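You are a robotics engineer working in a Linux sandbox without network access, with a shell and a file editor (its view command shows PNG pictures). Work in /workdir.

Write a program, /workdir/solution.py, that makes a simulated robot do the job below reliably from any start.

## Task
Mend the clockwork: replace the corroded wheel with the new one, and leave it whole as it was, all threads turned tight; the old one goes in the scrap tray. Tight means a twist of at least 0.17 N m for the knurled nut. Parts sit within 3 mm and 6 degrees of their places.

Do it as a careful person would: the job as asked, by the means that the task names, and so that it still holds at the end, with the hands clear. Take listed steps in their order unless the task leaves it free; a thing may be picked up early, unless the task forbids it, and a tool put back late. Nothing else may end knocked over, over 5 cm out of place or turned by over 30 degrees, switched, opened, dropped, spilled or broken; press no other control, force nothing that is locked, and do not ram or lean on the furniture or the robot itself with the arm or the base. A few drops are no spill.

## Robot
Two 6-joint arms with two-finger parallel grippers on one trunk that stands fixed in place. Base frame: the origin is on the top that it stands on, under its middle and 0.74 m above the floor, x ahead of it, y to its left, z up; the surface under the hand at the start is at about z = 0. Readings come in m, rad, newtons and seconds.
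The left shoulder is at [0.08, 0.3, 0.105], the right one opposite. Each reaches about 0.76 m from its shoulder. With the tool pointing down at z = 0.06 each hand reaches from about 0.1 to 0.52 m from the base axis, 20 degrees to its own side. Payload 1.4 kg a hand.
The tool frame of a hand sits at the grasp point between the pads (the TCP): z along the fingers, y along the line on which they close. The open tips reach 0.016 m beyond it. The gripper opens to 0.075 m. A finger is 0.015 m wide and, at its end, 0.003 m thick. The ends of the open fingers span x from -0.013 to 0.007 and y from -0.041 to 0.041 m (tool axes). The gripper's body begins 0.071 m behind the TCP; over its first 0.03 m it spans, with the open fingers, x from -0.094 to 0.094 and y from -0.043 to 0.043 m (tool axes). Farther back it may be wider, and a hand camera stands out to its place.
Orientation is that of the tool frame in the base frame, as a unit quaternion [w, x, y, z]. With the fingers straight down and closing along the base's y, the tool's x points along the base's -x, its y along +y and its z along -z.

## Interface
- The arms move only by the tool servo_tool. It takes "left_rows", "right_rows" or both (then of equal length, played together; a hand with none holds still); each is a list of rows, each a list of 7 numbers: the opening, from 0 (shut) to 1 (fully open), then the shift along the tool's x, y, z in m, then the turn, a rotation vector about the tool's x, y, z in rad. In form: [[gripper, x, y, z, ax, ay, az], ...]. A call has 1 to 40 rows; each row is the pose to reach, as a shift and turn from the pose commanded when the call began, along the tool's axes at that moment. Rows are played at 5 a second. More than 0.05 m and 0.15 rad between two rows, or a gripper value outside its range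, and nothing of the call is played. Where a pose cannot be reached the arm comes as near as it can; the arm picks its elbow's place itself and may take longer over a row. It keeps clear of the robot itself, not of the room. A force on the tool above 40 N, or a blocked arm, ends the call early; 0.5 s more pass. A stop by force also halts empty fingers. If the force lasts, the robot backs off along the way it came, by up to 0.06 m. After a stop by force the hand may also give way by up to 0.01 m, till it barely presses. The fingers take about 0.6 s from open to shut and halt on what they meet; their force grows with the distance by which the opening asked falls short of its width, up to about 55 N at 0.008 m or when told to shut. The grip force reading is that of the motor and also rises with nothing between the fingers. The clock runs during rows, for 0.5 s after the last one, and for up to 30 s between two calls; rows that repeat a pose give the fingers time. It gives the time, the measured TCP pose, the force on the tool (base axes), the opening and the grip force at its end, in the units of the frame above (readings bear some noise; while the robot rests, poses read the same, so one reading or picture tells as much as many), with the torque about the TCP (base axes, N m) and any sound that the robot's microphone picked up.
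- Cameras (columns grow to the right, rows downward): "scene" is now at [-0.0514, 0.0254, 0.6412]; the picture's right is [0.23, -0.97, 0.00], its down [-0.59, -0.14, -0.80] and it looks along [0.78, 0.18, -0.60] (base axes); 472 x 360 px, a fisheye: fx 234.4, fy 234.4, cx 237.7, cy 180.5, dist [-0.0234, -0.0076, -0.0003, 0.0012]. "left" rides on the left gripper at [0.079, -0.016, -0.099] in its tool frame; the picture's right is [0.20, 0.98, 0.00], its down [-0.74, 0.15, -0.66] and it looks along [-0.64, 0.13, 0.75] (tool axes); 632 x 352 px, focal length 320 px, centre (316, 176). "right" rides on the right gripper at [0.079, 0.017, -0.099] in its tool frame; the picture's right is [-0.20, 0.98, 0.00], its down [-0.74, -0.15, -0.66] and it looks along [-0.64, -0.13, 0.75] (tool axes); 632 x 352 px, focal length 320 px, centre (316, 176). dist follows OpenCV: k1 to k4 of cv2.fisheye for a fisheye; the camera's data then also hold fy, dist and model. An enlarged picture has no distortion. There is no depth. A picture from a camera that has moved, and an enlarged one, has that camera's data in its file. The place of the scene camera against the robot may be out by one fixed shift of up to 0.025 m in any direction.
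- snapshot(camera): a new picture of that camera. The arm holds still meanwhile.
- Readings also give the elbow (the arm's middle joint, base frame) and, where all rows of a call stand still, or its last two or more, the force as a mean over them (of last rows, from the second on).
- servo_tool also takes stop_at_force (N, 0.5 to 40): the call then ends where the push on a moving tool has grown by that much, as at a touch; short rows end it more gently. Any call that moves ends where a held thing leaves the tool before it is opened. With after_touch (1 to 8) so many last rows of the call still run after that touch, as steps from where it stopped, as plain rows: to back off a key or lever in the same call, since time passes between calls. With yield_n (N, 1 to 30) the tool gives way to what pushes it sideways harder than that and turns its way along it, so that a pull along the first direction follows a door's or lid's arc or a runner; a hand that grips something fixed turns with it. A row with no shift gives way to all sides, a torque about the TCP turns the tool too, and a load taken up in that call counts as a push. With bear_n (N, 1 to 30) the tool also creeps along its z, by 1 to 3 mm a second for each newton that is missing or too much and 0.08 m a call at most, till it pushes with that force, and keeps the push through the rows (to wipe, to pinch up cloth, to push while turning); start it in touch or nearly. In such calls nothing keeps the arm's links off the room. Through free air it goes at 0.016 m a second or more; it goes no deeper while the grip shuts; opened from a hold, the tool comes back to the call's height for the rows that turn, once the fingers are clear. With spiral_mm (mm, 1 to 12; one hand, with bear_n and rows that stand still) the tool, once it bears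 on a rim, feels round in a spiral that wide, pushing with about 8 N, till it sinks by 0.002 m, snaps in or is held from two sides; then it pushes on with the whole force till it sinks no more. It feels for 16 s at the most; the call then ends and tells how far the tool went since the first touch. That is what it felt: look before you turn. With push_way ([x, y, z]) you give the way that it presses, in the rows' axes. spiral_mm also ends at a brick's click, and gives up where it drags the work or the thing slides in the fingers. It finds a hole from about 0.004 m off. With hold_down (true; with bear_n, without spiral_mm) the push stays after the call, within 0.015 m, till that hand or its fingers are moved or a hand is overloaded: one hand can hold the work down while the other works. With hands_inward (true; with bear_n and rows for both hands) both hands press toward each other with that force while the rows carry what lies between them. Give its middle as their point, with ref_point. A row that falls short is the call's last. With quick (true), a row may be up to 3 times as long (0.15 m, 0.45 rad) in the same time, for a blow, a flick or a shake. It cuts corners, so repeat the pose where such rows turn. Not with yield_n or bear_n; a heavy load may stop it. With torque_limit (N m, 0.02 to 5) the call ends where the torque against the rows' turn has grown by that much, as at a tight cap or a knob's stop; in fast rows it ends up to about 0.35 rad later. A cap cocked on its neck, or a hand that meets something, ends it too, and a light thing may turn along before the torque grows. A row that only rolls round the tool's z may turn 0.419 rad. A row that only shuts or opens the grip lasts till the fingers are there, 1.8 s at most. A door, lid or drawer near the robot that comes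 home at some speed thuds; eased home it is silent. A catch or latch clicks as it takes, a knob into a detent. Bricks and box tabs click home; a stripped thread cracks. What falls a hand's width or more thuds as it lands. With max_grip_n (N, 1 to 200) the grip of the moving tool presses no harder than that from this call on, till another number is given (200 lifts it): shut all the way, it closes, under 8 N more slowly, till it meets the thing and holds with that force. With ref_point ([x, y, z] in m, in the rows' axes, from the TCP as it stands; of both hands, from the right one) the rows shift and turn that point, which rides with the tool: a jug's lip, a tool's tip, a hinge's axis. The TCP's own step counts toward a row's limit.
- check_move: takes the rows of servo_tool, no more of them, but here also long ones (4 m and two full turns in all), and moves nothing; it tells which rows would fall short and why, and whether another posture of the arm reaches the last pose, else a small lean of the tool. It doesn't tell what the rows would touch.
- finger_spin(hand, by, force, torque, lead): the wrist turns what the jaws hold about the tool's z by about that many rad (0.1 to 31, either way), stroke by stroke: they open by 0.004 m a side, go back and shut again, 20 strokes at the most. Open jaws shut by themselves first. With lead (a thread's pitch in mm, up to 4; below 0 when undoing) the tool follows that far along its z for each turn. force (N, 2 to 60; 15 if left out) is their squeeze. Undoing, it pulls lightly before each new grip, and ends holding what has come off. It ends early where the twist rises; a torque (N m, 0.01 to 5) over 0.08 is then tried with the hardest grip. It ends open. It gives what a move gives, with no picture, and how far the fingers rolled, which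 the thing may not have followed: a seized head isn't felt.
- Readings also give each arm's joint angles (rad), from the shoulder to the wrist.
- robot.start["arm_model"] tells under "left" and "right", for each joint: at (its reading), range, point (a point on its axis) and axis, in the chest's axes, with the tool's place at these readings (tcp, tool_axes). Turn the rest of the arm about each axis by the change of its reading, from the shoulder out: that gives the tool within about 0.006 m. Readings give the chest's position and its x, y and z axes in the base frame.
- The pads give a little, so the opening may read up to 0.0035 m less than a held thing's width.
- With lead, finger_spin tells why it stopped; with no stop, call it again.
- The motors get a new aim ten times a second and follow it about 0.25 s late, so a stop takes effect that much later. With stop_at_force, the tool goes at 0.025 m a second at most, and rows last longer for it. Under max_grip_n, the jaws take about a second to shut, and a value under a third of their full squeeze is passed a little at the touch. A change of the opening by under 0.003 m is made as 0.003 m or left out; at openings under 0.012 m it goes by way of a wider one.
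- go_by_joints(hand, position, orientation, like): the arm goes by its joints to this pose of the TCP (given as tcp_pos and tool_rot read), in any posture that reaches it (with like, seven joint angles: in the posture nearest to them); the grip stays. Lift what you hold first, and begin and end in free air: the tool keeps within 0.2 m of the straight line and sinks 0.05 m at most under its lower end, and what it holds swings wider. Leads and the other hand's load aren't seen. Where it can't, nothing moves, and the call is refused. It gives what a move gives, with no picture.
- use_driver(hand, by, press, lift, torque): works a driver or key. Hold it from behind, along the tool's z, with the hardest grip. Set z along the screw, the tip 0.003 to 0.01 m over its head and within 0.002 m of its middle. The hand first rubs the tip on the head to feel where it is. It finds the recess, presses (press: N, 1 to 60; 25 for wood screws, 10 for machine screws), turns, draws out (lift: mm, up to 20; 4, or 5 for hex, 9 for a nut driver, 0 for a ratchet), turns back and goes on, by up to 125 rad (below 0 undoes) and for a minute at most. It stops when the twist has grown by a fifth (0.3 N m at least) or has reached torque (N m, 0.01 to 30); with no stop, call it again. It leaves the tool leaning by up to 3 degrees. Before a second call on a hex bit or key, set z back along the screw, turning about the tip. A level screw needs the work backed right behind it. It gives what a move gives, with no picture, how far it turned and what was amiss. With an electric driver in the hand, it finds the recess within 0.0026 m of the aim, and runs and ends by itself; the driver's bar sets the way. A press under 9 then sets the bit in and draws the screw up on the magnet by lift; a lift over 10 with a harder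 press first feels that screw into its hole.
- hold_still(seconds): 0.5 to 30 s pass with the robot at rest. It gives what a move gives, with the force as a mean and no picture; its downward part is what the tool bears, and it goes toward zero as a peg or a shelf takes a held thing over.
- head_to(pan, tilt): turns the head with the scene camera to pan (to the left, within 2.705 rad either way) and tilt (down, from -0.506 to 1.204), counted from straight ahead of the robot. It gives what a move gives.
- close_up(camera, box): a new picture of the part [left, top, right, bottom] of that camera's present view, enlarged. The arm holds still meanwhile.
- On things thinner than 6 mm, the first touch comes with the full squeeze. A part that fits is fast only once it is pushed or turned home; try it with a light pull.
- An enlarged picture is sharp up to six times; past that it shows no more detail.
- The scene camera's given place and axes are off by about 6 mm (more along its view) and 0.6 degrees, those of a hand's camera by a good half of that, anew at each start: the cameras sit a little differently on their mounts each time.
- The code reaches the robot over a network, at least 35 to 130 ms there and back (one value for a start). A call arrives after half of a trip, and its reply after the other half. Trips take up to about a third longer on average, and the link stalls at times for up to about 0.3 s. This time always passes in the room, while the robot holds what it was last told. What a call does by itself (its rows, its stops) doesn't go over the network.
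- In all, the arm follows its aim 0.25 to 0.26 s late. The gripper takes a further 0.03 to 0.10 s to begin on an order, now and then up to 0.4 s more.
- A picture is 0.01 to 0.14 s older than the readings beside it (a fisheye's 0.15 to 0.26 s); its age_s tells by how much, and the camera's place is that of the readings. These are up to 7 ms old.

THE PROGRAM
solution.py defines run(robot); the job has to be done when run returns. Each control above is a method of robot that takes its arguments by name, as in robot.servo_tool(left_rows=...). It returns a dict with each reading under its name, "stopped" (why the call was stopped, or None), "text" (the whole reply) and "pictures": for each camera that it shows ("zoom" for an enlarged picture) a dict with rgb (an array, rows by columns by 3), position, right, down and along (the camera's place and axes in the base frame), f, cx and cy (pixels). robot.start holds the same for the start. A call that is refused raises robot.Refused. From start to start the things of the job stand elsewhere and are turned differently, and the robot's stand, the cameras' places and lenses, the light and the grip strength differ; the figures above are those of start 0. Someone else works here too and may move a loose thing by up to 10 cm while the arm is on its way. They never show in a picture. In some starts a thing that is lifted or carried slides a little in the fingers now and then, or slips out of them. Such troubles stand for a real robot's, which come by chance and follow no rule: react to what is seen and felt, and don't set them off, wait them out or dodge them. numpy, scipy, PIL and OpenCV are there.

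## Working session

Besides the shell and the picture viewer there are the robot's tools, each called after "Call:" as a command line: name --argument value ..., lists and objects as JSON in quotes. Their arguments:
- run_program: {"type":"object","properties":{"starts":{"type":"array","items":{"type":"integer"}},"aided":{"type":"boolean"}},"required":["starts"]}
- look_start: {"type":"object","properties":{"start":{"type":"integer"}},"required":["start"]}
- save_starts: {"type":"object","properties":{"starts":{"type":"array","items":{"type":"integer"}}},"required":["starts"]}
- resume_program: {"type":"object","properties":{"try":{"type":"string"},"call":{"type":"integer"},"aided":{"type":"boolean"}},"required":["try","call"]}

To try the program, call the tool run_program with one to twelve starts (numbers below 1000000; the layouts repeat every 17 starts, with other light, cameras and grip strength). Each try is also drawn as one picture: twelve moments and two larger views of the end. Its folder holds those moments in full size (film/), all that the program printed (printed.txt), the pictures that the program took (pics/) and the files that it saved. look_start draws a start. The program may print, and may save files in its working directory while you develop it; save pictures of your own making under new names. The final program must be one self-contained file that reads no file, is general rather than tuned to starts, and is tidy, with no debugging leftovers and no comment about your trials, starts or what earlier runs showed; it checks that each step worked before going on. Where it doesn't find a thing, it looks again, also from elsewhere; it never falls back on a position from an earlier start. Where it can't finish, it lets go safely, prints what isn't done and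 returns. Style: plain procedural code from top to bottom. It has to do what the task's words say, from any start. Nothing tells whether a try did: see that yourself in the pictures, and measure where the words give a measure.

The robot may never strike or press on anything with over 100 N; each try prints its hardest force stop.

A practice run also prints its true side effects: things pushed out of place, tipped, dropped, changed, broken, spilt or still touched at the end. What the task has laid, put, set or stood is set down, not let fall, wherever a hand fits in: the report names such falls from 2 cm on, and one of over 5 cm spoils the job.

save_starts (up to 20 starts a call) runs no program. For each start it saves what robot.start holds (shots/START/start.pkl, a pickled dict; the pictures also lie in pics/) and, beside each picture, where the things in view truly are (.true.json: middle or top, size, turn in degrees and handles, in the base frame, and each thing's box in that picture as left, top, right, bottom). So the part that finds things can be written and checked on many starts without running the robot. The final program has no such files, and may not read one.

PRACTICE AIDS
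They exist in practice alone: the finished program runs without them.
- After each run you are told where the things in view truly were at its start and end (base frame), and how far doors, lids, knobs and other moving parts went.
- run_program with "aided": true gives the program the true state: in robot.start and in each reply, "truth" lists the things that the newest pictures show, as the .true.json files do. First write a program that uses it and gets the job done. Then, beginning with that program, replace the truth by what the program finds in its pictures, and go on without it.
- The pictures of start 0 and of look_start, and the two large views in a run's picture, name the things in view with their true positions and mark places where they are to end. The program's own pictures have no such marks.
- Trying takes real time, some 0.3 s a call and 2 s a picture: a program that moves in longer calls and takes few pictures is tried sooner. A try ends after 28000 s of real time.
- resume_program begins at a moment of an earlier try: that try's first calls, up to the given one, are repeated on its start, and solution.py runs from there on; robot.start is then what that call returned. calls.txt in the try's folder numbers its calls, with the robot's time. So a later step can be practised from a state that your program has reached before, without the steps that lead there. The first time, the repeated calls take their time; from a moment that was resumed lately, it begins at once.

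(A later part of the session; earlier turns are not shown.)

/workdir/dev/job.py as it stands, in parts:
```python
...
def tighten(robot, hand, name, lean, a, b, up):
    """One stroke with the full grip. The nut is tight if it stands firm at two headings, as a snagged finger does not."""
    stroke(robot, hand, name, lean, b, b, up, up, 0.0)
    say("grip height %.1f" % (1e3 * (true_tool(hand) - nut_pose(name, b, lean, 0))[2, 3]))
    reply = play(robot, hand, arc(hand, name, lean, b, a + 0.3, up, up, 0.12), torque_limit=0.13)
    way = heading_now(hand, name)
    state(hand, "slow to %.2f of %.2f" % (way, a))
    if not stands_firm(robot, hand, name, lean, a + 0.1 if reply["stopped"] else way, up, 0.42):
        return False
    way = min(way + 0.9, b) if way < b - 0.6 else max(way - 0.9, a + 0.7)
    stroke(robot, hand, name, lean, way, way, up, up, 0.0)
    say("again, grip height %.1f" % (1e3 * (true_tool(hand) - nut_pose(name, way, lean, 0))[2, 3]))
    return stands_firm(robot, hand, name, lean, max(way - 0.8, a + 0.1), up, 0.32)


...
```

Call:
run_program --starts '[150,155,157,162,163,164,165,166,167,168]'

```text
start 150: the program ran to its end; ended at 686 s after 610 calls; force stops 0; side effects: none; picture: runs/040_start150/film.png
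truly, at the start (base frame, m): movement stand middle [0.358, 0.195, 0.048], turned -62.0 degrees; spring barrel middle [0.35, 0.236, 0.043], turned -62.0 degrees; third wheel middle [0.374, 0.177, 0.059], turned -62.0 degrees; escape wheel middle [0.374, 0.144, 0.066], turned -62.0 degrees; new wheel middle [0.153, 0.037, 0.013], turned -31.0 degrees; dial bridge middle [0.358, 0.195, 0.09], turned -62.0 degrees; knurled nut middle [0.317, 0.273, 0.091], turned -62.0 degrees; knurled nut middle [0.399, 0.117, 0.091], turned -62.0 degrees; corroded wheel middle [0.343, 0.197, 0.052], turned -62.0 degrees; movement scrap top [0.395, 0.43, 0.004], turned -90.0 degrees; card carrier middle [0.39, -0.36, 0.029], turned 0.0 degrees; lens board middle [0.3, -0.36, 0.037], turned 0.0 degrees; scrap tray middle [0.395, 0.43, 0.011], turned -90.0 degrees; eye hood middle [0.199, -0.36, 0.031], turned 0.0 degrees; peg board middle [0.28, -0.125, 0.012], turned -90.0 degrees; leaflet middle [0.596, 0.112, 0.133], turned -90.0 degrees
truly, at the end (base frame, m): movement stand middle [0.358, 0.195, 0.048], turned -62.0 degrees; spring barrel middle [0.35, 0.236, 0.043], turned -62.0 degrees; third wheel middle [0.374, 0.177, 0.059], turned -65.0 degrees; escape wheel middle [0.374, 0.143, 0.066], turned -33.0 degrees; new wheel middle [0.343, 0.198, 0.052], turned 11.0 degrees; dial bridge middle [0.358, 0.194, 0.09], turned -62.0 degrees; knurled nut middle [0.317, 0.273, 0.091], turned 152.0 degrees; knurled nut middle [0.399, 0.117, 0.091], turned 150.0 degrees; corroded wheel middle [0.396, 0.439, 0.017], turned -22.0 degrees; movement scrap top [0.395, 0.43, 0.004], turned -90.0 degrees; dividing fin middle [0.19, -0.5, 0.03], turned -90.0 degrees; eye hood middle [0.199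, -0.36, 0.031], turned 0.0 degrees; lens board middle [0.3, -0.36, 0.037], turned 0.0 degrees; card carrier middle [0.39, -0.36, 0.029], turned 0.0 degrees; scrap tray middle [0.395, 0.43, 0.011], turned -90.0 degrees; dinner candle middle [0.4, 0.6, 0.038], turned -90.0 degrees
escape wheel: the place is out of reach
Done.

start 155: the program ran to its end; ended at 645 s after 628 calls; force stops 0; side effects: none; picture: runs/040_start155/film.png
truly, at the start (base frame, m): movement stand middle [0.387, 0.112, 0.048], turned -46.0 degrees; spring barrel middle [0.368, 0.149, 0.043], turned -46.0 degrees; escape wheel middle [0.417, 0.067, 0.066], turned -46.0 degrees; new wheel middle [0.081, -0.16, 0.013], turned -22.0 degrees; dial bridge middle [0.387, 0.112, 0.09], turned -46.0 degrees; knurled nut middle [0.326, 0.176, 0.091], turned -46.0 degrees; corroded wheel middle [0.372, 0.11, 0.052], turned -46.0 degrees; movement scrap top [0.445, 0.43, 0.004], turned -90.0 degrees; lens board middle [0.35, -0.36, 0.037], turned 0.0 degrees; card carrier middle [0.44, -0.36, 0.029], turned 0.0 degrees; scrap tray middle [0.445, 0.43, 0.011], turned -90.0 degrees; eye hood middle [0.249, -0.36, 0.031], turned 0.0 degrees; leaflet middle [0.658, 0.199, 0.133], turned -93.0 degrees; peg board middle [0.209, -0.105, 0.012], turned -78.0 degrees; dinner candle middle [0.45, 0.6, 0.038], turned -90.0 degrees; short candle cup middle [0.34, 0.615, 0.018], turned -90.0 degrees
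truly, at the end (base frame, m): movement stand middle [0.387, 0.112, 0.048], turned -47.0 degrees; spring barrel middle [0.368, 0.149, 0.043], turned -47.0 degrees; third wheel middle [0.408, 0.099, 0.059], turned -6.0 degrees; escape wheel middle [0.416, 0.067, 0.066], turned -139.0 degrees; new wheel middle [0.372, 0.11, 0.052], turned 67.0 degrees; dial bridge middle [0.387, 0.112, 0.09], turned -47.0 degrees; knurled nut middle [0.326, 0.176, 0.091], turned -49.0 degrees; knurled nut middle [0.447, 0.048, 0.091], turned 167.0 degrees; corroded wheel middle [0.449, 0.433, 0.017], turned 4.0 degrees; movement scrap top [0.445, 0.43, 0.004], turned -90.0 degrees; dividing fin middle [0.24, -0.5, 0.03], turned -90.0 degrees; eye hood middle [0.249, -0.36, 0.031], turned 0.0 degrees; lens board middle [0.35, -0.36, 0.037], turned 0.0 degrees; scrap tray middle [0.445, 0.43, 0.011], turned -90.0 degrees; dinner candle middle [0.45, 0.6, 0.038], turned -90.0 degrees; card carrier middle [0.44, -0.36, 0.029], turned 0.0 degrees
new wheel: the arm fell short
new wheel: the arm fell short
Done.

start 157: the program ran to its end; ended at 665 s after 616 calls; force stops 0; side effects: none; picture: runs/040_start157/film.png
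truly, at the start (base frame, m): movement stand middle [0.328, 0.098, 0.048], turned -90.0 degrees; spring barrel middle [0.34, 0.138, 0.043], turned -90.0 degrees; third wheel middle [0.334, 0.075, 0.059], turned -90.0 degrees; escape wheel middle [0.319, 0.045, 0.066], turned -90.0 degrees; new wheel middle [0.11, -0.069, 0.013], turned -179.0 degrees; dial bridge middle [0.328, 0.098, 0.09], turned -90.0 degrees; knurled nut middle [0.328, 0.186, 0.091], turned -90.0 degrees; knurled nut middle [0.328, 0.01, 0.091], turned -90.0 degrees; corroded wheel middle [0.316, 0.107, 0.052], turned -90.0 degrees; movement scrap top [0.395, 0.43, 0.004], turned -90.0 degrees; card carrier middle [0.39, -0.36, 0.029], turned 0.0 degrees; lens board middle [0.3, -0.36, 0.037], turned 0.0 degrees; scrap tray middle [0.395, 0.43, 0.011], turned -90.0 degrees; eye hood middle [0.199, -0.36, 0.031], turned 0.0 degrees; peg board middle [0.28, -0.125, 0.012], turned -90.0 degrees; leaflet middle [0.591, 0.09, 0.133], turned -93.0 degrees
truly, at the end (base frame, m): movement stand middle [0.328, 0.098, 0.048], turned -90.0 degrees; spring barrel middle [0.341, 0.138, 0.043], turned -90.0 degrees; third wheel middle [0.335, 0.074, 0.059], turned -86.0 degrees; escape wheel middle [0.319, 0.045, 0.066], turned 37.0 degrees; new wheel middle [0.316, 0.107, 0.052], turned -143.0 degrees; dial bridge middle [0.328, 0.097, 0.09], turned -90.0 degrees; knurled nut middle [0.329, 0.186, 0.091], turned 118.0 degrees; knurled nut middle [0.328, 0.01, 0.091], turned 178.0 degrees; corroded wheel middle [0.395, 0.442, 0.017], turned -23.0 degrees; movement scrap top [0.395, 0.43, 0.004], turned -90.0 degrees; dividing fin middle [0.19, -0.5, 0.03], turned -90.0 degrees; eye hood middle [0.199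, -0.36, 0.031], turned 0.0 degrees; lens board middle [0.3, -0.36, 0.037], turned 0.0 degrees; scrap tray middle [0.395, 0.43, 0.011], turned -90.0 degrees; dinner candle middle [0.4, 0.6, 0.038], turned -90.0 degrees; card carrier middle [0.39, -0.36, 0.029], turned 0.0 degrees
Done.

start 162: the program ran to its end; ended at 600 s after 528 calls; force stops 0; side effects: none; picture: runs/040_start162/film.png
truly, at the start (base frame, m): movement stand middle [0.286, 0.308, 0.048], turned -94.0 degrees; spring barrel middle [0.301, 0.347, 0.043], turned -94.0 degrees; third wheel middle [0.291, 0.284, 0.059], turned -94.0 degrees; escape wheel middle [0.274, 0.256, 0.066], turned -94.0 degrees; new wheel middle [0.258, -0.007, 0.014], turned 112.0 degrees; dial bridge middle [0.286, 0.308, 0.09], turned -94.0 degrees; knurled nut middle [0.28, 0.221, 0.091], turned -94.0 degrees; corroded wheel middle [0.275, 0.318, 0.052], turned -94.0 degrees; movement scrap top [0.445, 0.53, 0.004], turned -90.0 degrees; lens board middle [0.35, -0.26, 0.037], turned 0.0 degrees; card carrier middle [0.44, -0.26, 0.029], turned 0.0 degrees; eye hood middle [0.249, -0.26, 0.031], turned 0.0 degrees; dividing fin middle [0.24, -0.4, 0.03], turned -90.0 degrees; leaflet middle [0.61, 0.164, 0.133], turned -90.0 degrees; scrap tray middle [0.445, 0.53, 0.011], turned -90.0 degrees; slide rail middle [0.48, -0.545, 0.011], turned -90.0 degrees
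truly, at the end (base frame, m): movement stand middle [0.286, 0.308, 0.048], turned -94.0 degrees; spring barrel middle [0.301, 0.347, 0.043], turned -94.0 degrees; third wheel middle [0.291, 0.284, 0.059], turned -63.0 degrees; escape wheel middle [0.274, 0.256, 0.066], turned -32.0 degrees; new wheel middle [0.275, 0.318, 0.052], turned 172.0 degrees; dial bridge middle [0.287, 0.309, 0.09], turned -94.0 degrees; knurled nut middle [0.292, 0.396, 0.091], turned 113.0 degrees; knurled nut middle [0.281, 0.221, 0.091], turned 107.0 degrees; corroded wheel middle [0.447, 0.535, 0.017], turned -27.0 degrees; movement scrap top [0.445, 0.53, 0.004], turned -90.0 degrees; dividing fin middle [0.24, -0.4, 0.03], turned -90.0 degrees; eye hood middle [0.249, -0.26, 0.031], turned 0.0 degrees; lens board middle [0.35, -0.26, 0.037], turned 0.0 degrees; scrap tray middle [0.445, 0.53, 0.011], turned -90.0 degrees; slide rail middle [0.48, -0.545, 0.011], turned -90.0 degrees; dinner candle middle [0.45, 0.7, 0.038], turned -90.0 degrees
Done.

start 163: the program ran to its end; ended at 700 s after 545 calls; force stops 0; side effects: none; picture: runs/040_start163/film.png
truly, at the start (base frame, m): movement stand middle [0.265, 0.042, 0.048], turned -51.0 degrees; spring barrel middle [0.249, 0.081, 0.043], turned -51.0 degrees; escape wheel middle [0.291, -0.005, 0.066], turned -51.0 degrees; new wheel middle [0.243, -0.364, 0.013], turned 160.0 degrees; dial bridge middle [0.265, 0.042, 0.09], turned -51.0 degrees; knurled nut middle [0.209, 0.11, 0.091], turned -51.0 degrees; knurled nut middle [0.32, -0.026, 0.091], turned -51.0 degrees; corroded wheel middle [0.25, 0.041, 0.052], turned -51.0 degrees; movement scrap top [0.445, 0.28, 0.004], turned -90.0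 degrees; scrap tray middle [0.445, 0.28, 0.011], turned -90.0 degrees; peg board middle [0.33, -0.275, 0.012], turned -90.0 degrees; dinner candle middle [0.45, 0.45, 0.038], turned -90.0 degrees; short candle cup middle [0.34, 0.465, 0.018], turned -90.0 degrees; dinner candle middle [0.45, 0.51, 0.038], turned -90.0 degrees; lens board middle [0.35, -0.51, 0.037], turned 0.0 degrees; card carrier middle [0.44, -0.51, 0.029], turned 0.0 degrees
truly, at the end (base frame, m): movement stand middle [0.265, 0.042, 0.048], turned -51.0 degrees; spring barrel middle [0.249, 0.081, 0.043], turned -51.0 degrees; third wheel middle [0.285, 0.028, 0.059], turned -66.0 degrees; escape wheel middle [0.291, -0.005, 0.066], turned -38.0 degrees; new wheel middle [0.25, 0.041, 0.052], turned -105.0 degrees; dial bridge middle [0.265, 0.043, 0.09], turned -51.0 degrees; knurled nut middle [0.21, 0.11, 0.091], turned 28.0 degrees; knurled nut middle [0.321, -0.026, 0.091], turned 128.0 degrees; corroded wheel middle [0.447, 0.288, 0.017], turned -2.0 degrees; movement scrap top [0.445, 0.28, 0.004], turned -90.0 degrees; eye hood middle [0.249, -0.51, 0.031], turned 0.0 degrees; drip pan middle [0.24, 0.461, 0.005], turned -90.0 degrees; drip pan middle [0.24, 0.543, 0.005], turned -90.0 degrees; dividing fin middle [0.24, -0.65, 0.03], turned -90.0 degrees; short candle cup middle [0.34, 0.465, 0.018], turned -90.0 degrees; short candle cup middle [0.34, 0.54, 0.018], turned -90.0 degrees
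Done.

start 164: the program ran to its end; ended at 686 s after 577 calls; force stops 0; side effects: none; picture: runs/040_start164/film.png
truly, at the start (base frame, m): movement stand middle [0.263, 0.078, 0.048], turned -147.0 degrees; third wheel middle [0.247, 0.06, 0.059], turned -147.0 degrees; escape wheel middle [0.213, 0.057, 0.066], turned -147.0 degrees; new wheel middle [0.134, -0.148, 0.013], turned -175.0 degrees; dial bridge middle [0.263, 0.078, 0.09], turned -147.0 degrees; knurled nut middle [0.337, 0.125, 0.091], turned -147.0 degrees; knurled nut middle [0.189, 0.031, 0.091], turned -147.0 degrees; corroded wheel middle [0.264, 0.093, 0.052], turned -147.0 degrees; movement scrap top [0.341, 0.293, 0.004], turned -7.0 degrees; lens board middle [0.35, -0.36, 0.037], turned 0.0 degrees; scrap tray middle [0.341, 0.293, 0.011], turned -7.0 degrees; card carrier middle [0.44, -0.36, 0.029], turned 0.0 degrees; eye hood middle [0.249, -0.36, 0.031], turned 0.0 degrees; leaflet middle [0.556, 0.155, 0.133], turned -86.0 degrees; peg board middle [0.277, -0.135, 0.012], turned -114.0 degrees; dividing fin middle [0.24, -0.5, 0.03], turned -90.0 degrees
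truly, at the end (base frame, m): movement stand middle [0.263, 0.078, 0.048], turned -148.0 degrees; spring barrel middle [0.303, 0.089, 0.043], turned -147.0 degrees; third wheel middle [0.247, 0.059, 0.059], turned -142.0 degrees; escape wheel middle [0.214, 0.057, 0.066], turned -171.0 degrees; new wheel middle [0.264, 0.092, 0.052], turned -172.0 degrees; dial bridge middle [0.263, 0.078, 0.09], turned -148.0 degrees; knurled nut middle [0.337, 0.125, 0.091], turned 66.0 degrees; knurled nut middle [0.189, 0.03, 0.091], turned 111.0 degrees; corroded wheel middle [0.341, 0.3, 0.017], turned -104.0 degrees; movement scrap top [0.341, 0.293, 0.004], turned -7.0 degrees; dividing fin middle [0.24, -0.5, 0.03], turned -90.0 degrees; eye hood middle [0.249, -0.36, 0.031], turned 0.0 degrees; short candle cup middle [0.34, 0.615, 0.018], turned -90.0 degrees; lens board middle [0.35, -0.36, 0.037], turned 0.0 degrees; scrap tray middle [0.341, 0.293, 0.011], turned -7.0 degrees; dinner candle middle [0.45, 0.6, 0.038], turned -90.0 degrees
new wheel: it is not where it was
new wheel: it is out of reach
Done.

start 165: the program ran to its end; ended at 655 s after 555 calls; force stops 0; side effects: none; picture: runs/040_start165/film.png
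truly, at the start (base frame, m): movement stand middle [0.278, -0.018, 0.048], turned -81.0 degrees; spring barrel middle [0.284, 0.024, 0.043], turned -81.0 degrees; third wheel middle [0.287, -0.04, 0.059], turned -81.0 degrees; escape wheel middle [0.276, -0.072, 0.066], turned -81.0 degrees; new wheel middle [0.372, -0.224, 0.014], turned -46.0 degrees; dial bridge middle [0.278, -0.017, 0.09], turned -81.0 degrees; knurled nut middle [0.265, 0.07, 0.091], turned -81.0 degrees; knurled nut middle [0.291, -0.105, 0.091], turned -81.0 degrees; corroded wheel middle [0.264, -0.01, 0.052], turned -81.0 degrees; movement scrap top [0.445, 0.28, 0.004], turned -90.0 degrees; scrap tray middle [0.445, 0.28, 0.011], turned -90.0 degrees; peg board middle [0.343, -0.286, 0.012], turned -86.0 degrees; dinner candle middle [0.45, 0.45, 0.038], turned -90.0 degrees; short candle cup middle [0.34, 0.465, 0.018], turned -90.0 degrees; dinner candle middle [0.45, 0.51, 0.038], turned -90.0 degrees; lens board middle [0.35, -0.51, 0.037], turned 0.0 degrees
truly, at the end (base frame, m): movement stand middle [0.278, -0.017, 0.048], turned -82.0 degrees; spring barrel middle [0.284, 0.024, 0.043], turned -81.0 degrees; third wheel middle [0.288, -0.04, 0.059], turned -102.0 degrees; escape wheel middle [0.277, -0.071, 0.066], turned -111.0 degrees; new wheel middle [0.264, -0.01, 0.052], turned -14.0 degrees; dial bridge middle [0.278, -0.017, 0.09], turned -82.0 degrees; knurled nut middle [0.265, 0.07, 0.091], turned -87.0 degrees; knurled nut middle [0.291, -0.105, 0.091], turned 136.0 degrees; corroded wheel middle [0.445, 0.282, 0.017], turned -33.0 degrees; movement scrap top [0.445, 0.28, 0.004], turned -90.0 degrees; eye hood middle [0.249, -0.51, 0.031], turned 0.0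 degrees; drip pan middle [0.24, 0.461, 0.005], turned -90.0 degrees; dividing fin middle [0.24, -0.65, 0.03], turned -90.0 degrees; short candle cup middle [0.34, 0.465, 0.018], turned -90.0 degrees; lens board middle [0.35, -0.51, 0.037], turned 0.0 degrees; short candle cup middle [0.34, 0.54, 0.018], turned -90.0 degrees
new wheel: it is not in the fingers
Done.

start 166: the program ran to its end; ended at 690 s after 691 calls; force stops 0; side effects: none; picture: runs/040_start166/film.png
truly, at the start (base frame, m): movement stand middle [0.414, 0.149, 0.048], turned -88.0 degrees; spring barrel middle [0.425, 0.189, 0.043], turned -88.0 degrees; third wheel middle [0.421, 0.126, 0.059], turned -88.0 degrees; escape wheel middle [0.406, 0.095, 0.066], turned -88.0 degrees; new wheel middle [0.225, 0.278, 0.013], turned -77.0 degrees; dial bridge middle [0.414, 0.149, 0.09], turned -88.0 degrees; knurled nut middle [0.411, 0.237, 0.091], turned -88.0 degrees; knurled nut middle [0.416, 0.061, 0.091], turned -88.0 degrees; corroded wheel middle [0.401, 0.158, 0.052], turned -88.0 degrees; movement scrap top [0.445, 0.53, 0.004], turned -90.0 degrees; lens board middle [0.35, -0.26, 0.037], turned 0.0 degrees; card carrier middle [0.44, -0.26, 0.029], turned 0.0 degrees; eye hood middle [0.249, -0.26, 0.031], turned 0.0 degrees; dividing fin middle [0.24, -0.4, 0.03], turned -90.0 degrees; leaflet middle [0.639, 0.34, 0.133], turned -90.0 degrees; scrap tray middle [0.445, 0.53, 0.011], turned -90.0 degrees
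truly, at the end (base frame, m): movement stand middle [0.414, 0.149, 0.048], turned -88.0 degrees; spring barrel middle [0.425, 0.189, 0.043], turned -88.0 degrees; third wheel middle [0.421, 0.126, 0.059], turned -87.0 degrees; escape wheel middle [0.406, 0.095, 0.066], turned -44.0 degrees; new wheel middle [0.402, 0.158, 0.052], turned -44.0 degrees; dial bridge middle [0.415, 0.149, 0.09], turned -89.0 degrees; knurled nut middle [0.412, 0.237, 0.091], turned 106.0 degrees; knurled nut middle [0.417, 0.061, 0.091], turned -179.0 degrees; corroded wheel middle [0.449, 0.535, 0.017], turned -76.0 degrees; movement scrap top [0.445, 0.53, 0.004], turned -90.0 degrees; dividing fin middle [0.24, -0.4, 0.03], turned -90.0 degrees; eye hood middle [0.249, -0.26, 0.031], turned 0.0 degrees; lens board middle [0.35, -0.26, 0.037], turned 0.0 degrees; scrap tray middle [0.445, 0.53, 0.011], turned -90.0 degrees; slide rail middle [0.48, -0.545, 0.011], turned -90.0 degrees; card carrier middle [0.44, -0.26, 0.029], turned 0.0 degrees
new wheel: it is not where it was
Done.

start 167: the program ran to its end; ended at 619 s after 514 calls; force stops 0; side effects: none; picture: runs/040_start167/film.png
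truly, at the start (base frame, m): movement stand middle [0.358, 0.195, 0.048], turned -62.0 degrees; spring barrel middle [0.35, 0.236, 0.043], turned -62.0 degrees; third wheel middle [0.374, 0.177, 0.059], turned -62.0 degrees; escape wheel middle [0.374, 0.144, 0.066], turned -62.0 degrees; new wheel middle [0.153, 0.037, 0.013], turned -31.0 degrees; dial bridge middle [0.358, 0.195, 0.09], turned -62.0 degrees; knurled nut middle [0.317, 0.273, 0.091], turned -62.0 degrees; knurled nut middle [0.399, 0.117, 0.091], turned -62.0 degrees; corroded wheel middle [0.343, 0.197, 0.052], turned -62.0 degrees; movement scrap top [0.395, 0.43, 0.004], turned -90.0 degrees; card carrier middle [0.39, -0.36, 0.029], turned 0.0 degrees; lens board middle [0.3, -0.36, 0.037], turned 0.0 degrees; scrap tray middle [0.395, 0.43, 0.011], turned -90.0 degrees; eye hood middle [0.199, -0.36, 0.031], turned 0.0 degrees; peg board middle [0.28, -0.125, 0.012], turned -90.0 degrees; leaflet middle [0.596, 0.112, 0.133], turned -90.0 degrees
truly, at the end (base frame, m): movement stand middle [0.358, 0.195, 0.048], turned -62.0 degrees; spring barrel middle [0.35, 0.236, 0.043], turned -62.0 degrees; third wheel middle [0.374, 0.178, 0.059], turned -51.0 degrees; escape wheel middle [0.375, 0.144, 0.066], turned -64.0 degrees; new wheel middle [0.343, 0.198, 0.052], turned 25.0 degrees; dial bridge middle [0.358, 0.195, 0.09], turned -62.0 degrees; knurled nut middle [0.317, 0.273, 0.091], turned 151.0 degrees; knurled nut middle [0.399, 0.118, 0.091], turned 144.0 degrees; corroded wheel middle [0.4, 0.437, 0.017], turned -23.0 degrees; movement scrap top [0.395, 0.43, 0.004], turned -90.0 degrees; dividing fin middle [0.19, -0.5, 0.03], turned -90.0 degrees; eye hood middle [0.199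, -0.36, 0.031], turned 0.0 degrees; lens board middle [0.3, -0.36, 0.037], turned 0.0 degrees; scrap tray middle [0.395, 0.43, 0.011], turned -90.0 degrees; card carrier middle [0.39, -0.36, 0.029], turned 0.0 degrees; dinner candle middle [0.4, 0.6, 0.038], turned -90.0 degrees
Done.

start 168: the program ran to its end; ended at 642 s after 548 calls; force stops 0; side effects: none; picture: runs/040_start168/film.png
truly, at the start (base frame, m): movement stand middle [0.203, 0.06, 0.048], turned -21.0 degrees; spring barrel middle [0.17, 0.085, 0.043], turned -21.0 degrees; escape wheel middle [0.249, 0.033, 0.066], turned -21.0 degrees; new wheel middle [0.191, -0.094, 0.013], turned 62.0 degrees; dial bridge middle [0.203, 0.06, 0.09], turned -21.0 degrees; knurled nut middle [0.12, 0.091, 0.091], turned -21.0 degrees; knurled nut middle [0.285, 0.029, 0.091], turned -21.0 degrees; corroded wheel middle [0.19, 0.052, 0.052], turned -21.0 degrees; movement scrap top [0.445, 0.28, 0.004], turned -90.0 degrees; scrap tray middle [0.445, 0.28, 0.011], turned -90.0 degrees; peg board middle [0.323, -0.191, 0.012], turned -98.0 degrees; dinner candle middle [0.45, 0.45, 0.038], turned -90.0 degrees; short candle cup middle [0.34, 0.465, 0.018], turned -90.0 degrees; dinner candle middle [0.45, 0.51, 0.038], turned -90.0 degrees; lens board middle [0.35, -0.51, 0.037], turned 0.0 degrees; card carrier middle [0.44, -0.51, 0.029], turned 0.0 degrees
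truly, at the end (base frame, m): movement stand middle [0.203, 0.06, 0.048], turned -21.0 degrees; spring barrel middle [0.17, 0.085, 0.043], turned -21.0 degrees; third wheel middle [0.227, 0.057, 0.059], turned -12.0 degrees; escape wheel middle [0.249, 0.032, 0.066], turned -26.0 degrees; new wheel middle [0.19, 0.051, 0.052], turned 84.0 degrees; dial bridge middle [0.203, 0.06, 0.09], turned -20.0 degrees; knurled nut middle [0.12, 0.091, 0.091], turned 180.0 degrees; knurled nut middle [0.285, 0.029, 0.091], turned -170.0 degrees; corroded wheel middle [0.451, 0.283, 0.017], turned 44.0 degrees; movement scrap top [0.445, 0.28, 0.004], turned -90.0 degrees; eye hood middle [0.249, -0.51, 0.031], turned 0.0 degrees; drip pan middle [0.24, 0.461, 0.005], turned -90.0 degrees; drip pan middle [0.24, 0.543, 0.005], turned -90.0 degrees; dividing fin middle [0.24, -0.65, 0.03], turned -90.0 degrees; short candle cup middle [0.34, 0.465, 0.018], turned -90.0 degrees; short candle cup middle [0.34, 0.54, 0.018], turned -90.0 degrees
Done.
```

```bash
cd /workdir/runs; for s in 150 155 157 162 163 164 165 166 167 168; do echo "== $s"; grep -E "grip height|torque [0-9-]|slow to" 040_start$s/trace.txt | grep -v "STOPPED\|servo_tool" | sed -E 's/^\[[0-9]+ [0-9]+s\] //; s/torque ([0-9.-]+) lag.*/\1/; s/(slow to [0-9.-]+ of [0-9.-]+).*/(\1)/; s/^grip height/\n H/; s/again, grip height/| again H/' | tr '\n' ' ' | sed 's/  H/\n H/g'; echo; done
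```

```text
== 150

 H 1.1 (slow to -1.78 of -2.08) 
 H 2.5 (slow to -1.78 of -2.08) 
 H 1.7 (slow to -0.93 of -2.08) 0.25 0.26 0.34 0.37 0.31 0.34 0.21 0.21 0.29 0.34 0.42 0.50 | again H 2.8 0.29 0.30 0.30 0.31 0.38 0.46 
 H 1.8 (slow to 1.52 of -2.47) 0.23 0.27 0.35 0.30 0.46 | again H 2.9 0.33 0.25 0.34 
== 155

 H 2.1 (slow to -2.11 of -2.41) 
 H 1.9 (slow to -0.79 of -2.41) 0.27 0.20 0.36 0.34 0.34 0.32 0.36 0.34 | again H 1.1 0.51 0.55 
 H 3.8 (slow to -1.32 of -1.76) 0.12 0.25 0.30 0.33 0.30 0.43 | again H 0.7 0.38 0.43 
== 157

 H 2.7 (slow to -2.11 of -2.41) 
 H 3.7 (slow to -2.11 of -2.41) 
 H 2.2 (slow to -2.11 of -2.41) 
 H 3.4 (slow to -1.50 of -2.41) 0.16 0.19 0.30 0.31 0.34 0.36 0.28 0.28 0.31 0.38 0.38 0.41 0.55 | again H 2.1 0.41 0.43 
 H 1.4 (slow to -2.53 of -2.83) 
 H 2.8 (slow to -1.21 of -2.83) 0.23 0.14 0.20 0.37 0.36 0.38 0.39 0.32 0.29 0.22 0.32 0.39 0.51 | again H 4.7 0.51 0.56 
== 162

 H 2.6 (slow to 0.29 of -1.57) 0.27 0.17 0.26 0.26 0.36 0.24 0.35 0.30 0.39 0.43 | again H 1.2 0.39 0.29 0.19 0.25 0.35 
 H 1.9 (slow to -2.04 of -2.34) 
 H 1.5 (slow to -2.04 of -2.34) 
 H 1.0 (slow to -1.17 of -2.34) 0.22 0.27 0.25 0.36 0.32 0.36 0.47 | again H 1.8 0.38 0.45 
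== 163

 H 1.8 (slow to -2.60 of -2.90) 
 H 1.6 (slow to -2.60 of -2.90) 
 H 1.9 (slow to -1.70 of -2.90) 0.23 0.19 0.30 0.43 0.37 0.44 | again H 2.1 0.31 0.38 0.49 
 H 0.6 (slow to -0.90 of -1.20) 
 H 0.5 (slow to -0.90 of -1.20) 
 H -0.0 (slow to 0.12 of -1.20) 0.26 0.29 0.19 0.25 0.24 0.38 0.34 0.30 0.39 0.43 | again H 3.3 0.28 0.28 0.38 0.49 
== 164

 H 2.1 (slow to -0.67 of -2.56) 0.17 0.21 0.29 0.31 0.32 0.39 0.46 | again H -0.4 0.29 0.48 0.50 
 H -0.5 (slow to -2.83 of -3.13) 
 H 1.6 (slow to -1.43 of -3.13) 0.22 0.17 0.22 0.28 0.39 0.36 0.48 | again H 1.2 0.31 0.33 0.35 
== 165

 H 1.1 (slow to 1.14 of -2.82) 0.33 0.47 | again H 2.8 0.41 0.37 
 H 2.5 (slow to -1.00 of -1.30) 
 H 2.9 (slow to 0.22 of -1.30) 0.12 0.29 0.21 0.25 0.27 0.32 0.25 0.36 0.38 0.42 | again H 2.3 0.32 0.24 0.38 
== 166

 H 2.5 (slow to -1.90 of -2.20) 
 H 2.2 (slow to -0.71 of -2.20) 0.16 0.23 0.21 0.37 0.24 0.37 0.46 | again H 1.1 0.26 0.28 0.38 0.48 
 H -0.1 (slow to -1.39 of -2.10) 0.09 0.18 0.26 0.25 0.35 0.35 0.34 0.44 | again H 3.8 0.33 0.40 
== 167

 H 1.5 (slow to -1.81 of -2.11) 
 H 0.2 (slow to -1.81 of -2.11) 
 H 0.8 (slow to -0.83 of -2.11) 0.17 0.38 0.21 0.39 0.36 0.43 | again H 2.1 0.37 0.47 
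 H 2.0 (slow to -0.47 of -2.49) 0.29 0.19 0.24 0.31 0.33 0.35 0.43 | again H 0.3 0.36 0.63 
== 168

 H 2.2 (slow to -3.03 of -3.33) 
 H 2.6 (slow to -1.71 of -3.33) 0.23 0.21 0.26 0.28 0.22 0.29 0.30 0.48 0.36 0.44 | again H 2.8 0.42 0.19 0.24 0.36 
 H 1.7 (slow to -2.59 of -2.89) 
 H 2.1 (slow to -1.29 of -2.89) 0.17 0.21 0.26 0.26 0.45 0.41 0.51 | again H -0.2 0.49 0.58 
```

```bash
cd /workdir/runs; grep -nE "MISHAP|=====|unsuited|take " 040_start150/trace.txt | cut -c1-220 | sed -n 1,60p; echo; grep -nE -B6 -A2 "MISHAP" 040_start155/trace.txt | cut -c1-330
```

```text
1:[0 0s] ===== search new wheel 0
13:[15 9s] ===== take_off second nut 0
43:[55 102s] ===== take_off first nut 0
72:[92 184s] ===== take_off bridge 0
74:[94 186s] take bridge left [-0.002   0.      0.0225  2.2214 -2.2214 -0.    ] aside 0.81
84:[113 203s] ===== take_off escape wheel 0
86:[115 205s] take escape wheel left [ 0.001   0.      0.0299  0.3906 -2.9671 -0.0294] aside -0.38
96:[135 223s] ===== take_off third wheel 0
98:[137 224s] take third wheel left [-0.002   0.      0.0295  1.2022 -2.9025 -0.    ] aside 0.06
109:[159 243s] ===== scrap old wheel 0
111:[161 245s] take old wheel left [-0.002   0.      0.0295  1.2022 -2.9025 -0.    ] aside 0.03
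122:[181 262s] ===== put_back new wheel 0
124:[183 263s] take new wheel left [-0.002   0.      0.0295 -2.7207 -1.5708  0.    ] aside 0.13
157:[234 299s] ===== put_back third wheel 0
159:[236 300s] take third wheel left [-0.002   0.      0.0295  1.2022 -2.9025 -0.    ] aside 0.01
189:[280 330s] ===== put_back escape wheel 0
191:[282 332s] take escape wheel left [ 0.001   0.      0.0299 -0.     -2.9916 -0.    ] aside -0.27
200:[299 345s] MISHAP escape wheel the place is out of reach
201:[299 345s] ===== park escape wheel 0
206:[307 354s] ===== put_back escape wheel 1
208:[309 355s] take escape wheel left [ 0.001   0.      0.0299 -1.8381 -2.3955  0.1381] aside -0.25
256:[379 398s] ===== put_back bridge 0
258:[381 399s] take bridge left [-0.002   0.      0.0225 -2.2214  2.2214  0.    ] aside -1.00
288:[420 430s] ===== put_back first nut 0
290:[422 432s] take first nut left [-0.002   0.      0.0195  3.0345 -0.8131 -0.    ] aside -0.12
354:[500 557s] ===== put_back second nut 0
356:[502 559s] take second nut left [-0.002  -0.      0.0195  2.9025 -1.2022 -0.    ] aside -0.12
430:[599 677s] ===== inspect whole job 0

150-[210 260s] check_move every row is in reach
151-[210 260s] take new wheel left [ 0.0041  0.      0.0298 -2.9288 -0.7848  0.4426] aside 0.07
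152-[213 268s] v049 new wheel  s 0.81 n 247 d [-8.3 -4.9  6.9] [-0.1  0.6  0.4]
153-[215 269s] v050 new wheel  s 0.84 n 245 d [ 0.8 -1.4 -0.8] [0.1 0.1 0.2]
154-[217 270s] v051 new wheel  s 0.82 n 236 d [0.1 0.3 0.1] [ 0. -0.  0.]
155-[218 271s] servo_tool left hand out of reach, approached as far as the arm can: row 2 (row 2: the arm would meet the robot's body; short by 0.005 m and 0.0 rad)
156:[219 272s] MISHAP new wheel the arm fell short
157-[220 273s] servo_tool left hand out of reach, approached as far as the arm can: row 4 (row 4: the arm would meet the other arm; short by 0.01 m and 0.0 rad)
158:[221 274s] MISHAP new wheel the arm fell short
159-[221 274s] ===== put_back new wheel 1
160-[223 275s] check_move left hand would fall short: row 1, 2, 3, 4 (row 1: the arm would meet the other arm; short by 0.002 m and 0.175 rad; no clear posture reaches the last pose from here; it does with the tool turned by [-0.471, -0.209, 0.07] rad about the base axes)
```

```bash
cd /workdir/runs; sed -n 144,200p 040_start155/trace.txt | cut -c1-200 | grep -v " v[0-9]" ; echo ......; grep -nE "MISHAP|=====|take |found|search|set down|unsuit" 040_start164/trace.txt | cut -c1-220 | sed -n 10,45p; grep -c "check_move" 040_start164/trace.txt
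```

```text
[204 260s] check_move left hand would fall short: row 13 (row 13: the arm would meet the robot's body; short by 0.014 m and 0.0 rad; no clear posture reaches the last pose from here; it does with the 
[205 260s] check_move left hand would fall short: row 11 (row 11: the arm would meet the other arm; short by 0.068 m and 5.288 rad; no clear posture reaches the last pose from here; it does with the t
[206 260s] check_move left hand would fall short: row 13 (row 13: the arm would meet the robot's body; short by 0.019 m and 0.0 rad; no clear posture reaches the last pose from here; it does with the 
[207 260s] check_move left hand would fall short: row 13 (row 13: the arm would meet the robot's body; short by 0.005 m and 0.0 rad; no clear posture reaches the last pose from here; it does with the 
[208 260s] check_move left hand would fall short: row 13 (row 13: the arm would meet the robot's body; short by 0.009 m and 0.0 rad; no clear posture reaches the last pose from here; it does with the 
[209 260s] check_move left hand would fall short: row 11, 12, 13 (row 11: joint 4 at its end (1 is at the shoulder); short by 0.059 m and 4.608 rad; no clear posture reaches the last pose from here; i
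[210 260s] check_move every row is in reach
[210 260s] take new wheel left [ 0.0041  0.      0.0298 -2.9288 -0.7848  0.4426] aside 0.07
[218 271s] servo_tool left hand out of reach, approached as far as the arm can: row 2 (row 2: the arm would meet the robot's body; short by 0.005 m and 0.0 rad)
[219 272s] MISHAP new wheel the arm fell short
[220 273s] servo_tool left hand out of reach, approached as far as the arm can: row 4 (row 4: the arm would meet the other arm; short by 0.01 m and 0.0 rad)
[221 274s] MISHAP new wheel the arm fell short
[221 274s] ===== put_back new wheel 1
[223 275s] check_move left hand would fall short: row 1, 2, 3, 4 (row 1: the arm would meet the other arm; short by 0.002 m and 0.175 rad; no clear posture reaches the last pose from here; it does wit
[224 275s] check_move left hand would fall short: row 4, 5 (row 4: the arm would meet the robot's body; short by 0.005 m and 0.017 rad; no clear posture reaches the last pose from here)
[225 275s] check_move left hand would fall short: row 1, 2, 3, 4, 5 (row 1: the arm would meet the other arm; short by 0.006 m and 0.436 rad; no clear posture reaches the last pose from here)
[226 275s] check_move left hand would fall short: row 1, 2, 3, 4 (row 1: the arm would meet the other arm; short by 0.002 m and 0.175 rad; no clear posture reaches the last pose from here)
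[227 275s] check_move left hand would fall short: row 4, 5 (row 4: the arm would meet the robot's body; short by 0.005 m and 0.017 rad; no clear posture reaches the last pose from here)
[228 275s] check_move left hand would fall short: row 1, 2, 3, 4 (row 1: the arm would meet the other arm; short by 0.002 m and 0.384 rad; no clear posture reaches the last pose from here; it does wit
[229 275s] check_move left hand would fall short: row 1, 2, 3, 4, 5 (row 1: the arm would meet the other arm; short by 0.003 m and 0.209 rad; no clear posture reaches the last pose from here)
[230 275s] check_move left hand would fall short: row 1, 2, 3, 4 (row 1: the arm would meet the other arm; short by 0.003 m and 0.401 rad; no clear posture reaches the last pose from here)
[231 275s] check_move left hand would fall short: row 1, 2, 3, 4, 5 (row 1: the arm would meet the other arm; short by 0.003 m and 0.192 rad; no clear posture reaches the last pose from here)
[232 275s] check_move left hand would fall short: row 5, 6 (row 5: the arm would meet the robot's body; short by 0.005 m and 0.017 rad; no clear posture reaches the last pose from here)
[233 275s] check_move left hand would fall short: row 1, 2, 3, 4, 5 (row 1: the arm would meet the other arm; short by 0.007 m and 0.436 rad; no clear posture reaches the last pose from here)
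[234 275s] check_move left hand would fall short: row 1, 2, 3, 4, 5 (row 1: the arm would meet the other arm; short by 0.007 m and 0.436 rad; no clear posture reaches the last pose from here)
[235 275s] check_move left hand would fall short: row 1, 2, 3, 4, 5, 6 (row 1: the arm would meet the other arm; short by 0.011 m and 0.454 rad; no clear posture reaches the last pose from here)
[236 275s] check_move left hand would fall short: row 5, 6 (row 5: the arm would meet the robot's body; short by 0.003 m and 0.0 rad; no clear posture reaches the last pose from here)
[237 275s] check_move left hand would fall short: row 1, 2, 3, 4 (row 1: the arm would meet the other arm; short by 0.004 m and 0.401 rad; no clear posture reaches the last pose from here)
[238 275s] check_move left hand would fall short: row 1, 2, 3, 4, 5, 6 (row 1: the arm would meet the other arm; short by 0.005 m and 0.175 rad; no clear posture reaches the last pose from here)
[239 275s] check_move left hand would fall short: row 5, 6 (row 5: the arm would meet the robot's body; short by 0.003 m and 0.0 rad; no clear posture reaches the last pose from here)
[240 275s] check_move left hand would fall short: row 5, 6 (row 5: the arm would meet the robot's body; short by 0.003 m and 0.0 rad; no clear posture reaches the last pose from here)
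[241 275s] check_move left hand would fall short: row 4, 5 (row 4: the arm would meet the robot's body; short by 0.005 m and 0.0 rad; no clear posture reaches the last pose from here)
[242 275s] check_move left hand would fall short: row 1, 2, 4 (row 1: the arm would meet the other arm; short by 0.003 m and 0.384 rad; no clear posture reaches the last pose from here; it does with t
[243 275s] check_move left hand would fall short: row 1, 2, 4 (row 1: the arm would meet the other arm; short by 0.002 m and 0.175 rad; no clear posture reaches the last pose from here)
[244 275s] check_move left hand would fall short: row 5, 6 (row 5: the arm would meet the robot's body; short by 0.003 m and 0.017 rad; no clear posture reaches the last pose from here)
[245 275s] check_move left hand would fall short: row 5, 6 (row 5: the arm would meet the robot's body; short by 0.004 m and 0.017 rad; no clear posture reaches the last pose from here)
[246 275s] check_move left hand would fall short: row 1, 2, 3, 5 (row 1: the arm would meet the other arm; short by 0.003 m and 0.209 rad; no clear posture reaches the last pose from here)
[247 275s] check_move left hand would fall short: row 6, 7 (row 6: the arm would meet the robot's body; short by 0.005 m and 0.0 rad; no clear posture reaches the last pose from here)
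[248 275s] check_move left hand would fall short: row 4, 5 (row 4: the arm would meet the robot's body; short by 0.006 m and 0.0 rad; no clear posture reaches the last pose from here)
[249 275s] check_move left hand would fall short: row 6, 7 (row 6: the arm would meet the robot's body; short by 0.005 m and 0.017 rad; no clear posture reaches the last pose from here)
[250 275s] check_move left hand would fall short: row 1, 2, 3, 4, 5, 6 (row 1: the arm would meet the other arm; short by 0.011 m and 0.471 rad; no clear posture reaches the last pose from here)
[251 275s] check_move left hand would fall short: row 5 (row 5: the arm would meet the robot's body; short by 0.03 m and 0.0 rad; no clear posture reaches the last pose from here)
[252 275s] check_move left hand would fall short: row 6 (row 6: the arm would meet the robot's body; short by 0.032 m and 0.0 rad; no clear posture reaches the last pose from here)
[253 275s] check_move left hand would fall short: row 1, 2, 3 (row 1: the arm would meet the other arm; short by 0.004 m and 0.279 rad; no clear posture reaches the last pose from here)
[254 275s] check_move left hand would fall short: row 5, 6 (row 5: the arm would meet the robot's body; short by 0.003 m and 0.017 rad; no clear posture reaches the last pose from here)
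[255 275s] check_move left hand would fall short: row 6 (row 6: the arm would meet the robot's body; short by 0.031 m and 0.0 rad; no clear posture reaches the last pose from here)
[256 275s] check_move left hand would fall short: row 7 (row 7: the arm would meet the robot's body; short by 0.029 m and 0.0 rad; no clear posture reaches the last pose from here)
[257 275s] check_move left hand would fall short: row 1, 2, 3 (row 1: the arm would meet the other arm; short by 0.003 m and 0.07 rad; no clear posture reaches the last pose from here; it does with th
[258 275s] check_move left hand would fall short: row 1, 2, 3 (row 1: the arm would meet the other arm; short by 0.003 m and 0.244 rad; no clear posture reaches the last pose from here; it does with t
[259 275s] check_move left hand would fall short: row 5, 6 (row 5: the arm would meet the robot's body; short by 0.003 m and 0.017 rad; no clear posture reaches the last pose from here)
[260 275s] check_move left hand would fall short: row 4 (row 4: the arm would meet the robot's body; short by 0.031 m and 0.0 rad; no clear posture reaches the last pose from here)
[261 275s] check_move left hand would fall short: row 6 (row 6: the arm would meet the robot's body; short by 0.029 m and 0.0 rad; no clear posture reaches the last pose from here)
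[262 275s] check_move left hand would fall short: row 4 (row 4: the arm would meet the robot's body; short by 0.028 m and 0.0 rad; no clear posture reaches the last pose from here)
[263 275s] check_move left hand would fall short: row 4 (row 4: the arm would meet the robot's body; short by 0.009 m and 0.0 rad; no clear posture reaches the last pose from here; it does with the to
......
84:[114 203s] set down bridge [ 0.3562  0.4682 -0.0007 -0.0101  0.016  -0.5481]
85:[114 203s] ===== take_off escape wheel 0
87:[116 205s] take escape wheel left [-0.002   0.      0.0295  2.9025 -1.2022 -0.    ] aside 0.79
96:[137 224s] set down escape wheel [ 0.3454 -0.0211  0.0042 -0.0004 -0.0035 -2.1565]
97:[137 224s] ===== take_off third wheel 0
99:[139 226s] take third wheel left [-0.002   0.      0.0295  2.2214 -2.2214 -0.    ] aside -0.09
109:[161 246s] set down third wheel [ 0.2399  0.4692 -0.001  -0.0067  0.0186 -0.8199]
110:[161 246s] ===== scrap old wheel 0
112:[163 248s] take old wheel left [-0.002   0.      0.0295  2.4924 -1.9125 -0.    ] aside 0.05
123:[185 267s] set down old wheel [ 0.3362  0.3032  0.003  -0.0036  0.0126 -1.824 ]
124:[185 267s] ===== put_back new wheel 0
126:[187 269s] take new wheel left [ 0.001  -0.      0.0299 -1.8381 -2.3955  0.1381] aside 0.20
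129:[192 275s] MISHAP new wheel it is not where it was
130:[195 283s] ===== search new wheel 1
132:[204 284s] search new wheel last [ 0.1307 -0.1463  0.0061] suspects [[0.282, 0.089], [0.06, -0.156], [0.204, 0.06], [0.335, 0.108], [0.382, 0.14], [0.257, 0.038], [0.231, 0.609], [0.231, 0.113], [0.145, 0.66], [0.329
134:[206 291s] MISHAP new wheel it is out of reach
135:[208 298s] ===== search new wheel 2
137:[217 299s] search new wheel last [ 0.1307 -0.1463  0.0061] suspects [[0.282, 0.089], [0.06, -0.156], [0.335, 0.108], [0.204, 0.06], [0.382, 0.14], [0.231, 0.61], [0.257, 0.038], [0.23, -0.54], [0.231, 0.113], [0.134,
141:[222 305s] found new wheel [ 0.0696 -0.1572 -0.0011 -0.0163  0.0007  0.1071] stand [ 0.2598  0.0818  0.     -0.     -0.     -2.5739] tray [0.3376 0.2987]
142:[222 305s] ===== put_back new wheel 1
144:[224 311s] take new wheel left [-0.002   0.      0.0295 -0.8131 -3.0345 -0.    ] aside 1.13
177:[270 345s] ===== put_back third wheel 0
179:[272 346s] take third wheel left [-0.002   0.      0.0295 -2.2214  2.2214  0.    ] aside -0.00
212:[322 382s] ===== put_back escape wheel 0
214:[325 387s] take escape wheel right [-0.002   0.      0.0295  2.9025 -1.2022 -0.    ] aside -0.57
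247:[371 418s] ===== put_back bridge 0
249:[374 424s] take bridge left [-0.002   0.      0.0225  2.2214 -2.2214 -0.    ] aside 0.51
282:[417 459s] ===== put_back first nut 0
284:[419 460s] take first nut left [-0.002   0.      0.0195  3.0345  0.8131 -0.    ] aside -0.01
341:[492 566s] ===== put_back second nut 0
343:[494 568s] take second nut left [-0.0005  0.      0.02    2.8426 -1.1775 -0.2136] aside -0.01
404:[566 678s] ===== inspect whole job 0
13
```

```bash
cd /workdir/runs; grep -E "MISHAP|=====|take |found|search|set down|unsuit" 040_start155/trace.txt | cut -c1-220 | sed -n 1,40p; grep -c "check_move" 040_start155/trace.txt; sed -n 130,141p 040_start164/trace.txt | cut -c1-400
```

```text
[0 0s] ===== search new wheel 0
[15 9s] search new wheel last [0.3993 0.1144 0.    ] suspects []
[15 9s] found new wheel [ 0.094  -0.1577  0.0005 -0.002  -0.0027  1.189 ] stand [ 0.3993  0.1144  0.      0.      0.     -0.8106] tray [0.46   0.4344]
[15 9s] ===== take_off second nut 0
[60 108s] set down second nut [ 0.2782  0.066   0.0023 -0.0065 -0.0008 -2.0335]
[60 108s] ===== take_off first nut 0
[96 180s] set down first nut [ 0.2887  0.2376  0.0003 -0.0079 -0.0004 -1.8352]
[96 180s] ===== take_off bridge 0
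[98 182s] take bridge left [-0.002   0.      0.0225  2.2214 -2.2214 -0.    ] aside 1.26
[116 197s] set down bridge [ 0.2009  0.1125  0.0024 -0.0061 -0.002  -1.9929]
[116 197s] ===== take_off escape wheel 0
[118 199s] take escape wheel left [ 0.001   0.      0.0299  0.3906 -2.9671 -0.0294] aside 0.01
[139 217s] set down escape wheel [ 0.3457  0.3054 -0.0009  0.0064  0.0117 -0.2402]
[139 217s] ===== take_off third wheel 0
[141 219s] take third wheel left [-0.002   0.      0.0295 -0.     -3.1416  0.    ] aside -0.31
[163 238s] set down third wheel [ 0.2887  0.3736 -0.0001  0.0095  0.0151  0.3044]
[163 238s] ===== scrap old wheel 0
[165 239s] take old wheel left [-0.002   0.      0.0295  0.4101 -3.1147 -0.    ] aside -0.02
[189 259s] set down old wheel [0.4539 0.4412 0.0023 0.0062 0.0122 0.0702]
[189 259s] ===== put_back new wheel 0
[210 260s] take new wheel left [ 0.0041  0.      0.0298 -2.9288 -0.7848  0.4426] aside 0.07
[219 272s] MISHAP new wheel the arm fell short
[221 274s] MISHAP new wheel the arm fell short
[221 274s] ===== put_back new wheel 1
[280 293s] take new wheel left [ 0.0073  0.      0.0292 -2.9812 -0.3925  0.6823] aside -0.19
[331 330s] ===== put_back third wheel 0
[333 331s] take third wheel left [-0.002  -0.      0.0295  0.     -3.1416 -0.    ] aside -0.01
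[373 356s] ===== put_back escape wheel 0
[375 358s] take escape wheel left [-0.002   0.      0.0295  0.4101 -3.1147  0.    ] aside 0.00
[416 384s] ===== put_back bridge 0
[418 385s] take bridge left [-0.002   0.      0.0225  2.2214 -2.2214  0.    ] aside 0.50
[465 419s] ===== put_back first nut 0
[467 421s] take first nut left [-0.002   0.      0.0195 -2.7207  1.5708  0.    ] aside 0.53
[539 527s] ===== put_back second nut 0
[541 529s] take second nut left [ 0.0012  0.      0.0202  1.7604 -2.2941 -0.2661] aside 0.10
[617 637s] ===== inspect whole job 0
83
[195 283s] ===== search new wheel 1
[204 284s] v051 head stand  s 0.76 n 601 d [ 0.6  0.7 -0.3] [  -0.2    0.4 -179.6]
[204 284s] search new wheel last [ 0.1307 -0.1463  0.0061] suspects [[0.282, 0.089], [0.06, -0.156], [0.204, 0.06], [0.335, 0.108], [0.382, 0.14], [0.257, 0.038], [0.231, 0.609], [0.231, 0.113], [0.145, 0.66], [0.329, 0.66]]
[206 291s] v052 stand right s 0.70 n 518 d [-0.4 20.8 -0.4] [-0.2 -2.5  0.5]
[206 291s] MISHAP new wheel it is out of reach
[208 298s] ===== search new wheel 2
[217 299s] v053 head stand  s 0.76 n 601 d [ 0.5  0.8 -0.1] [  -0.2    0.5 -179.7]
[217 299s] search new wheel last [ 0.1307 -0.1463  0.0061] suspects [[0.282, 0.089], [0.06, -0.156], [0.335, 0.108], [0.204, 0.06], [0.382, 0.14], [0.231, 0.61], [0.257, 0.038], [0.23, -0.54], [0.231, 0.113], [0.134, -0.522], [0.145, 0.66], [0.329, 0.66]]
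[218 299s] check_move right hand would fall short: row 7, 8 (row 7: joint 4 at its end (1 is at the shoulder); short by 0.024 m and 3.683 rad; another posture of the arm reaches the last pose)
[219 299s] check_move every row is in reach
[222 305s] v054 id 0.84 new wheel right s 0.89 n 249 d [ 0.4  1.7 21.2] [143.6 105.2   1.3]
[222 305s] found new wheel [ 0.0696 -0.1572 -0.0011 -0.0163  0.0007  0.1071] stand [ 0.2598  0.0818  0.     -0.     -0.     -2.5739] tray [0.3376 0.2987]
```

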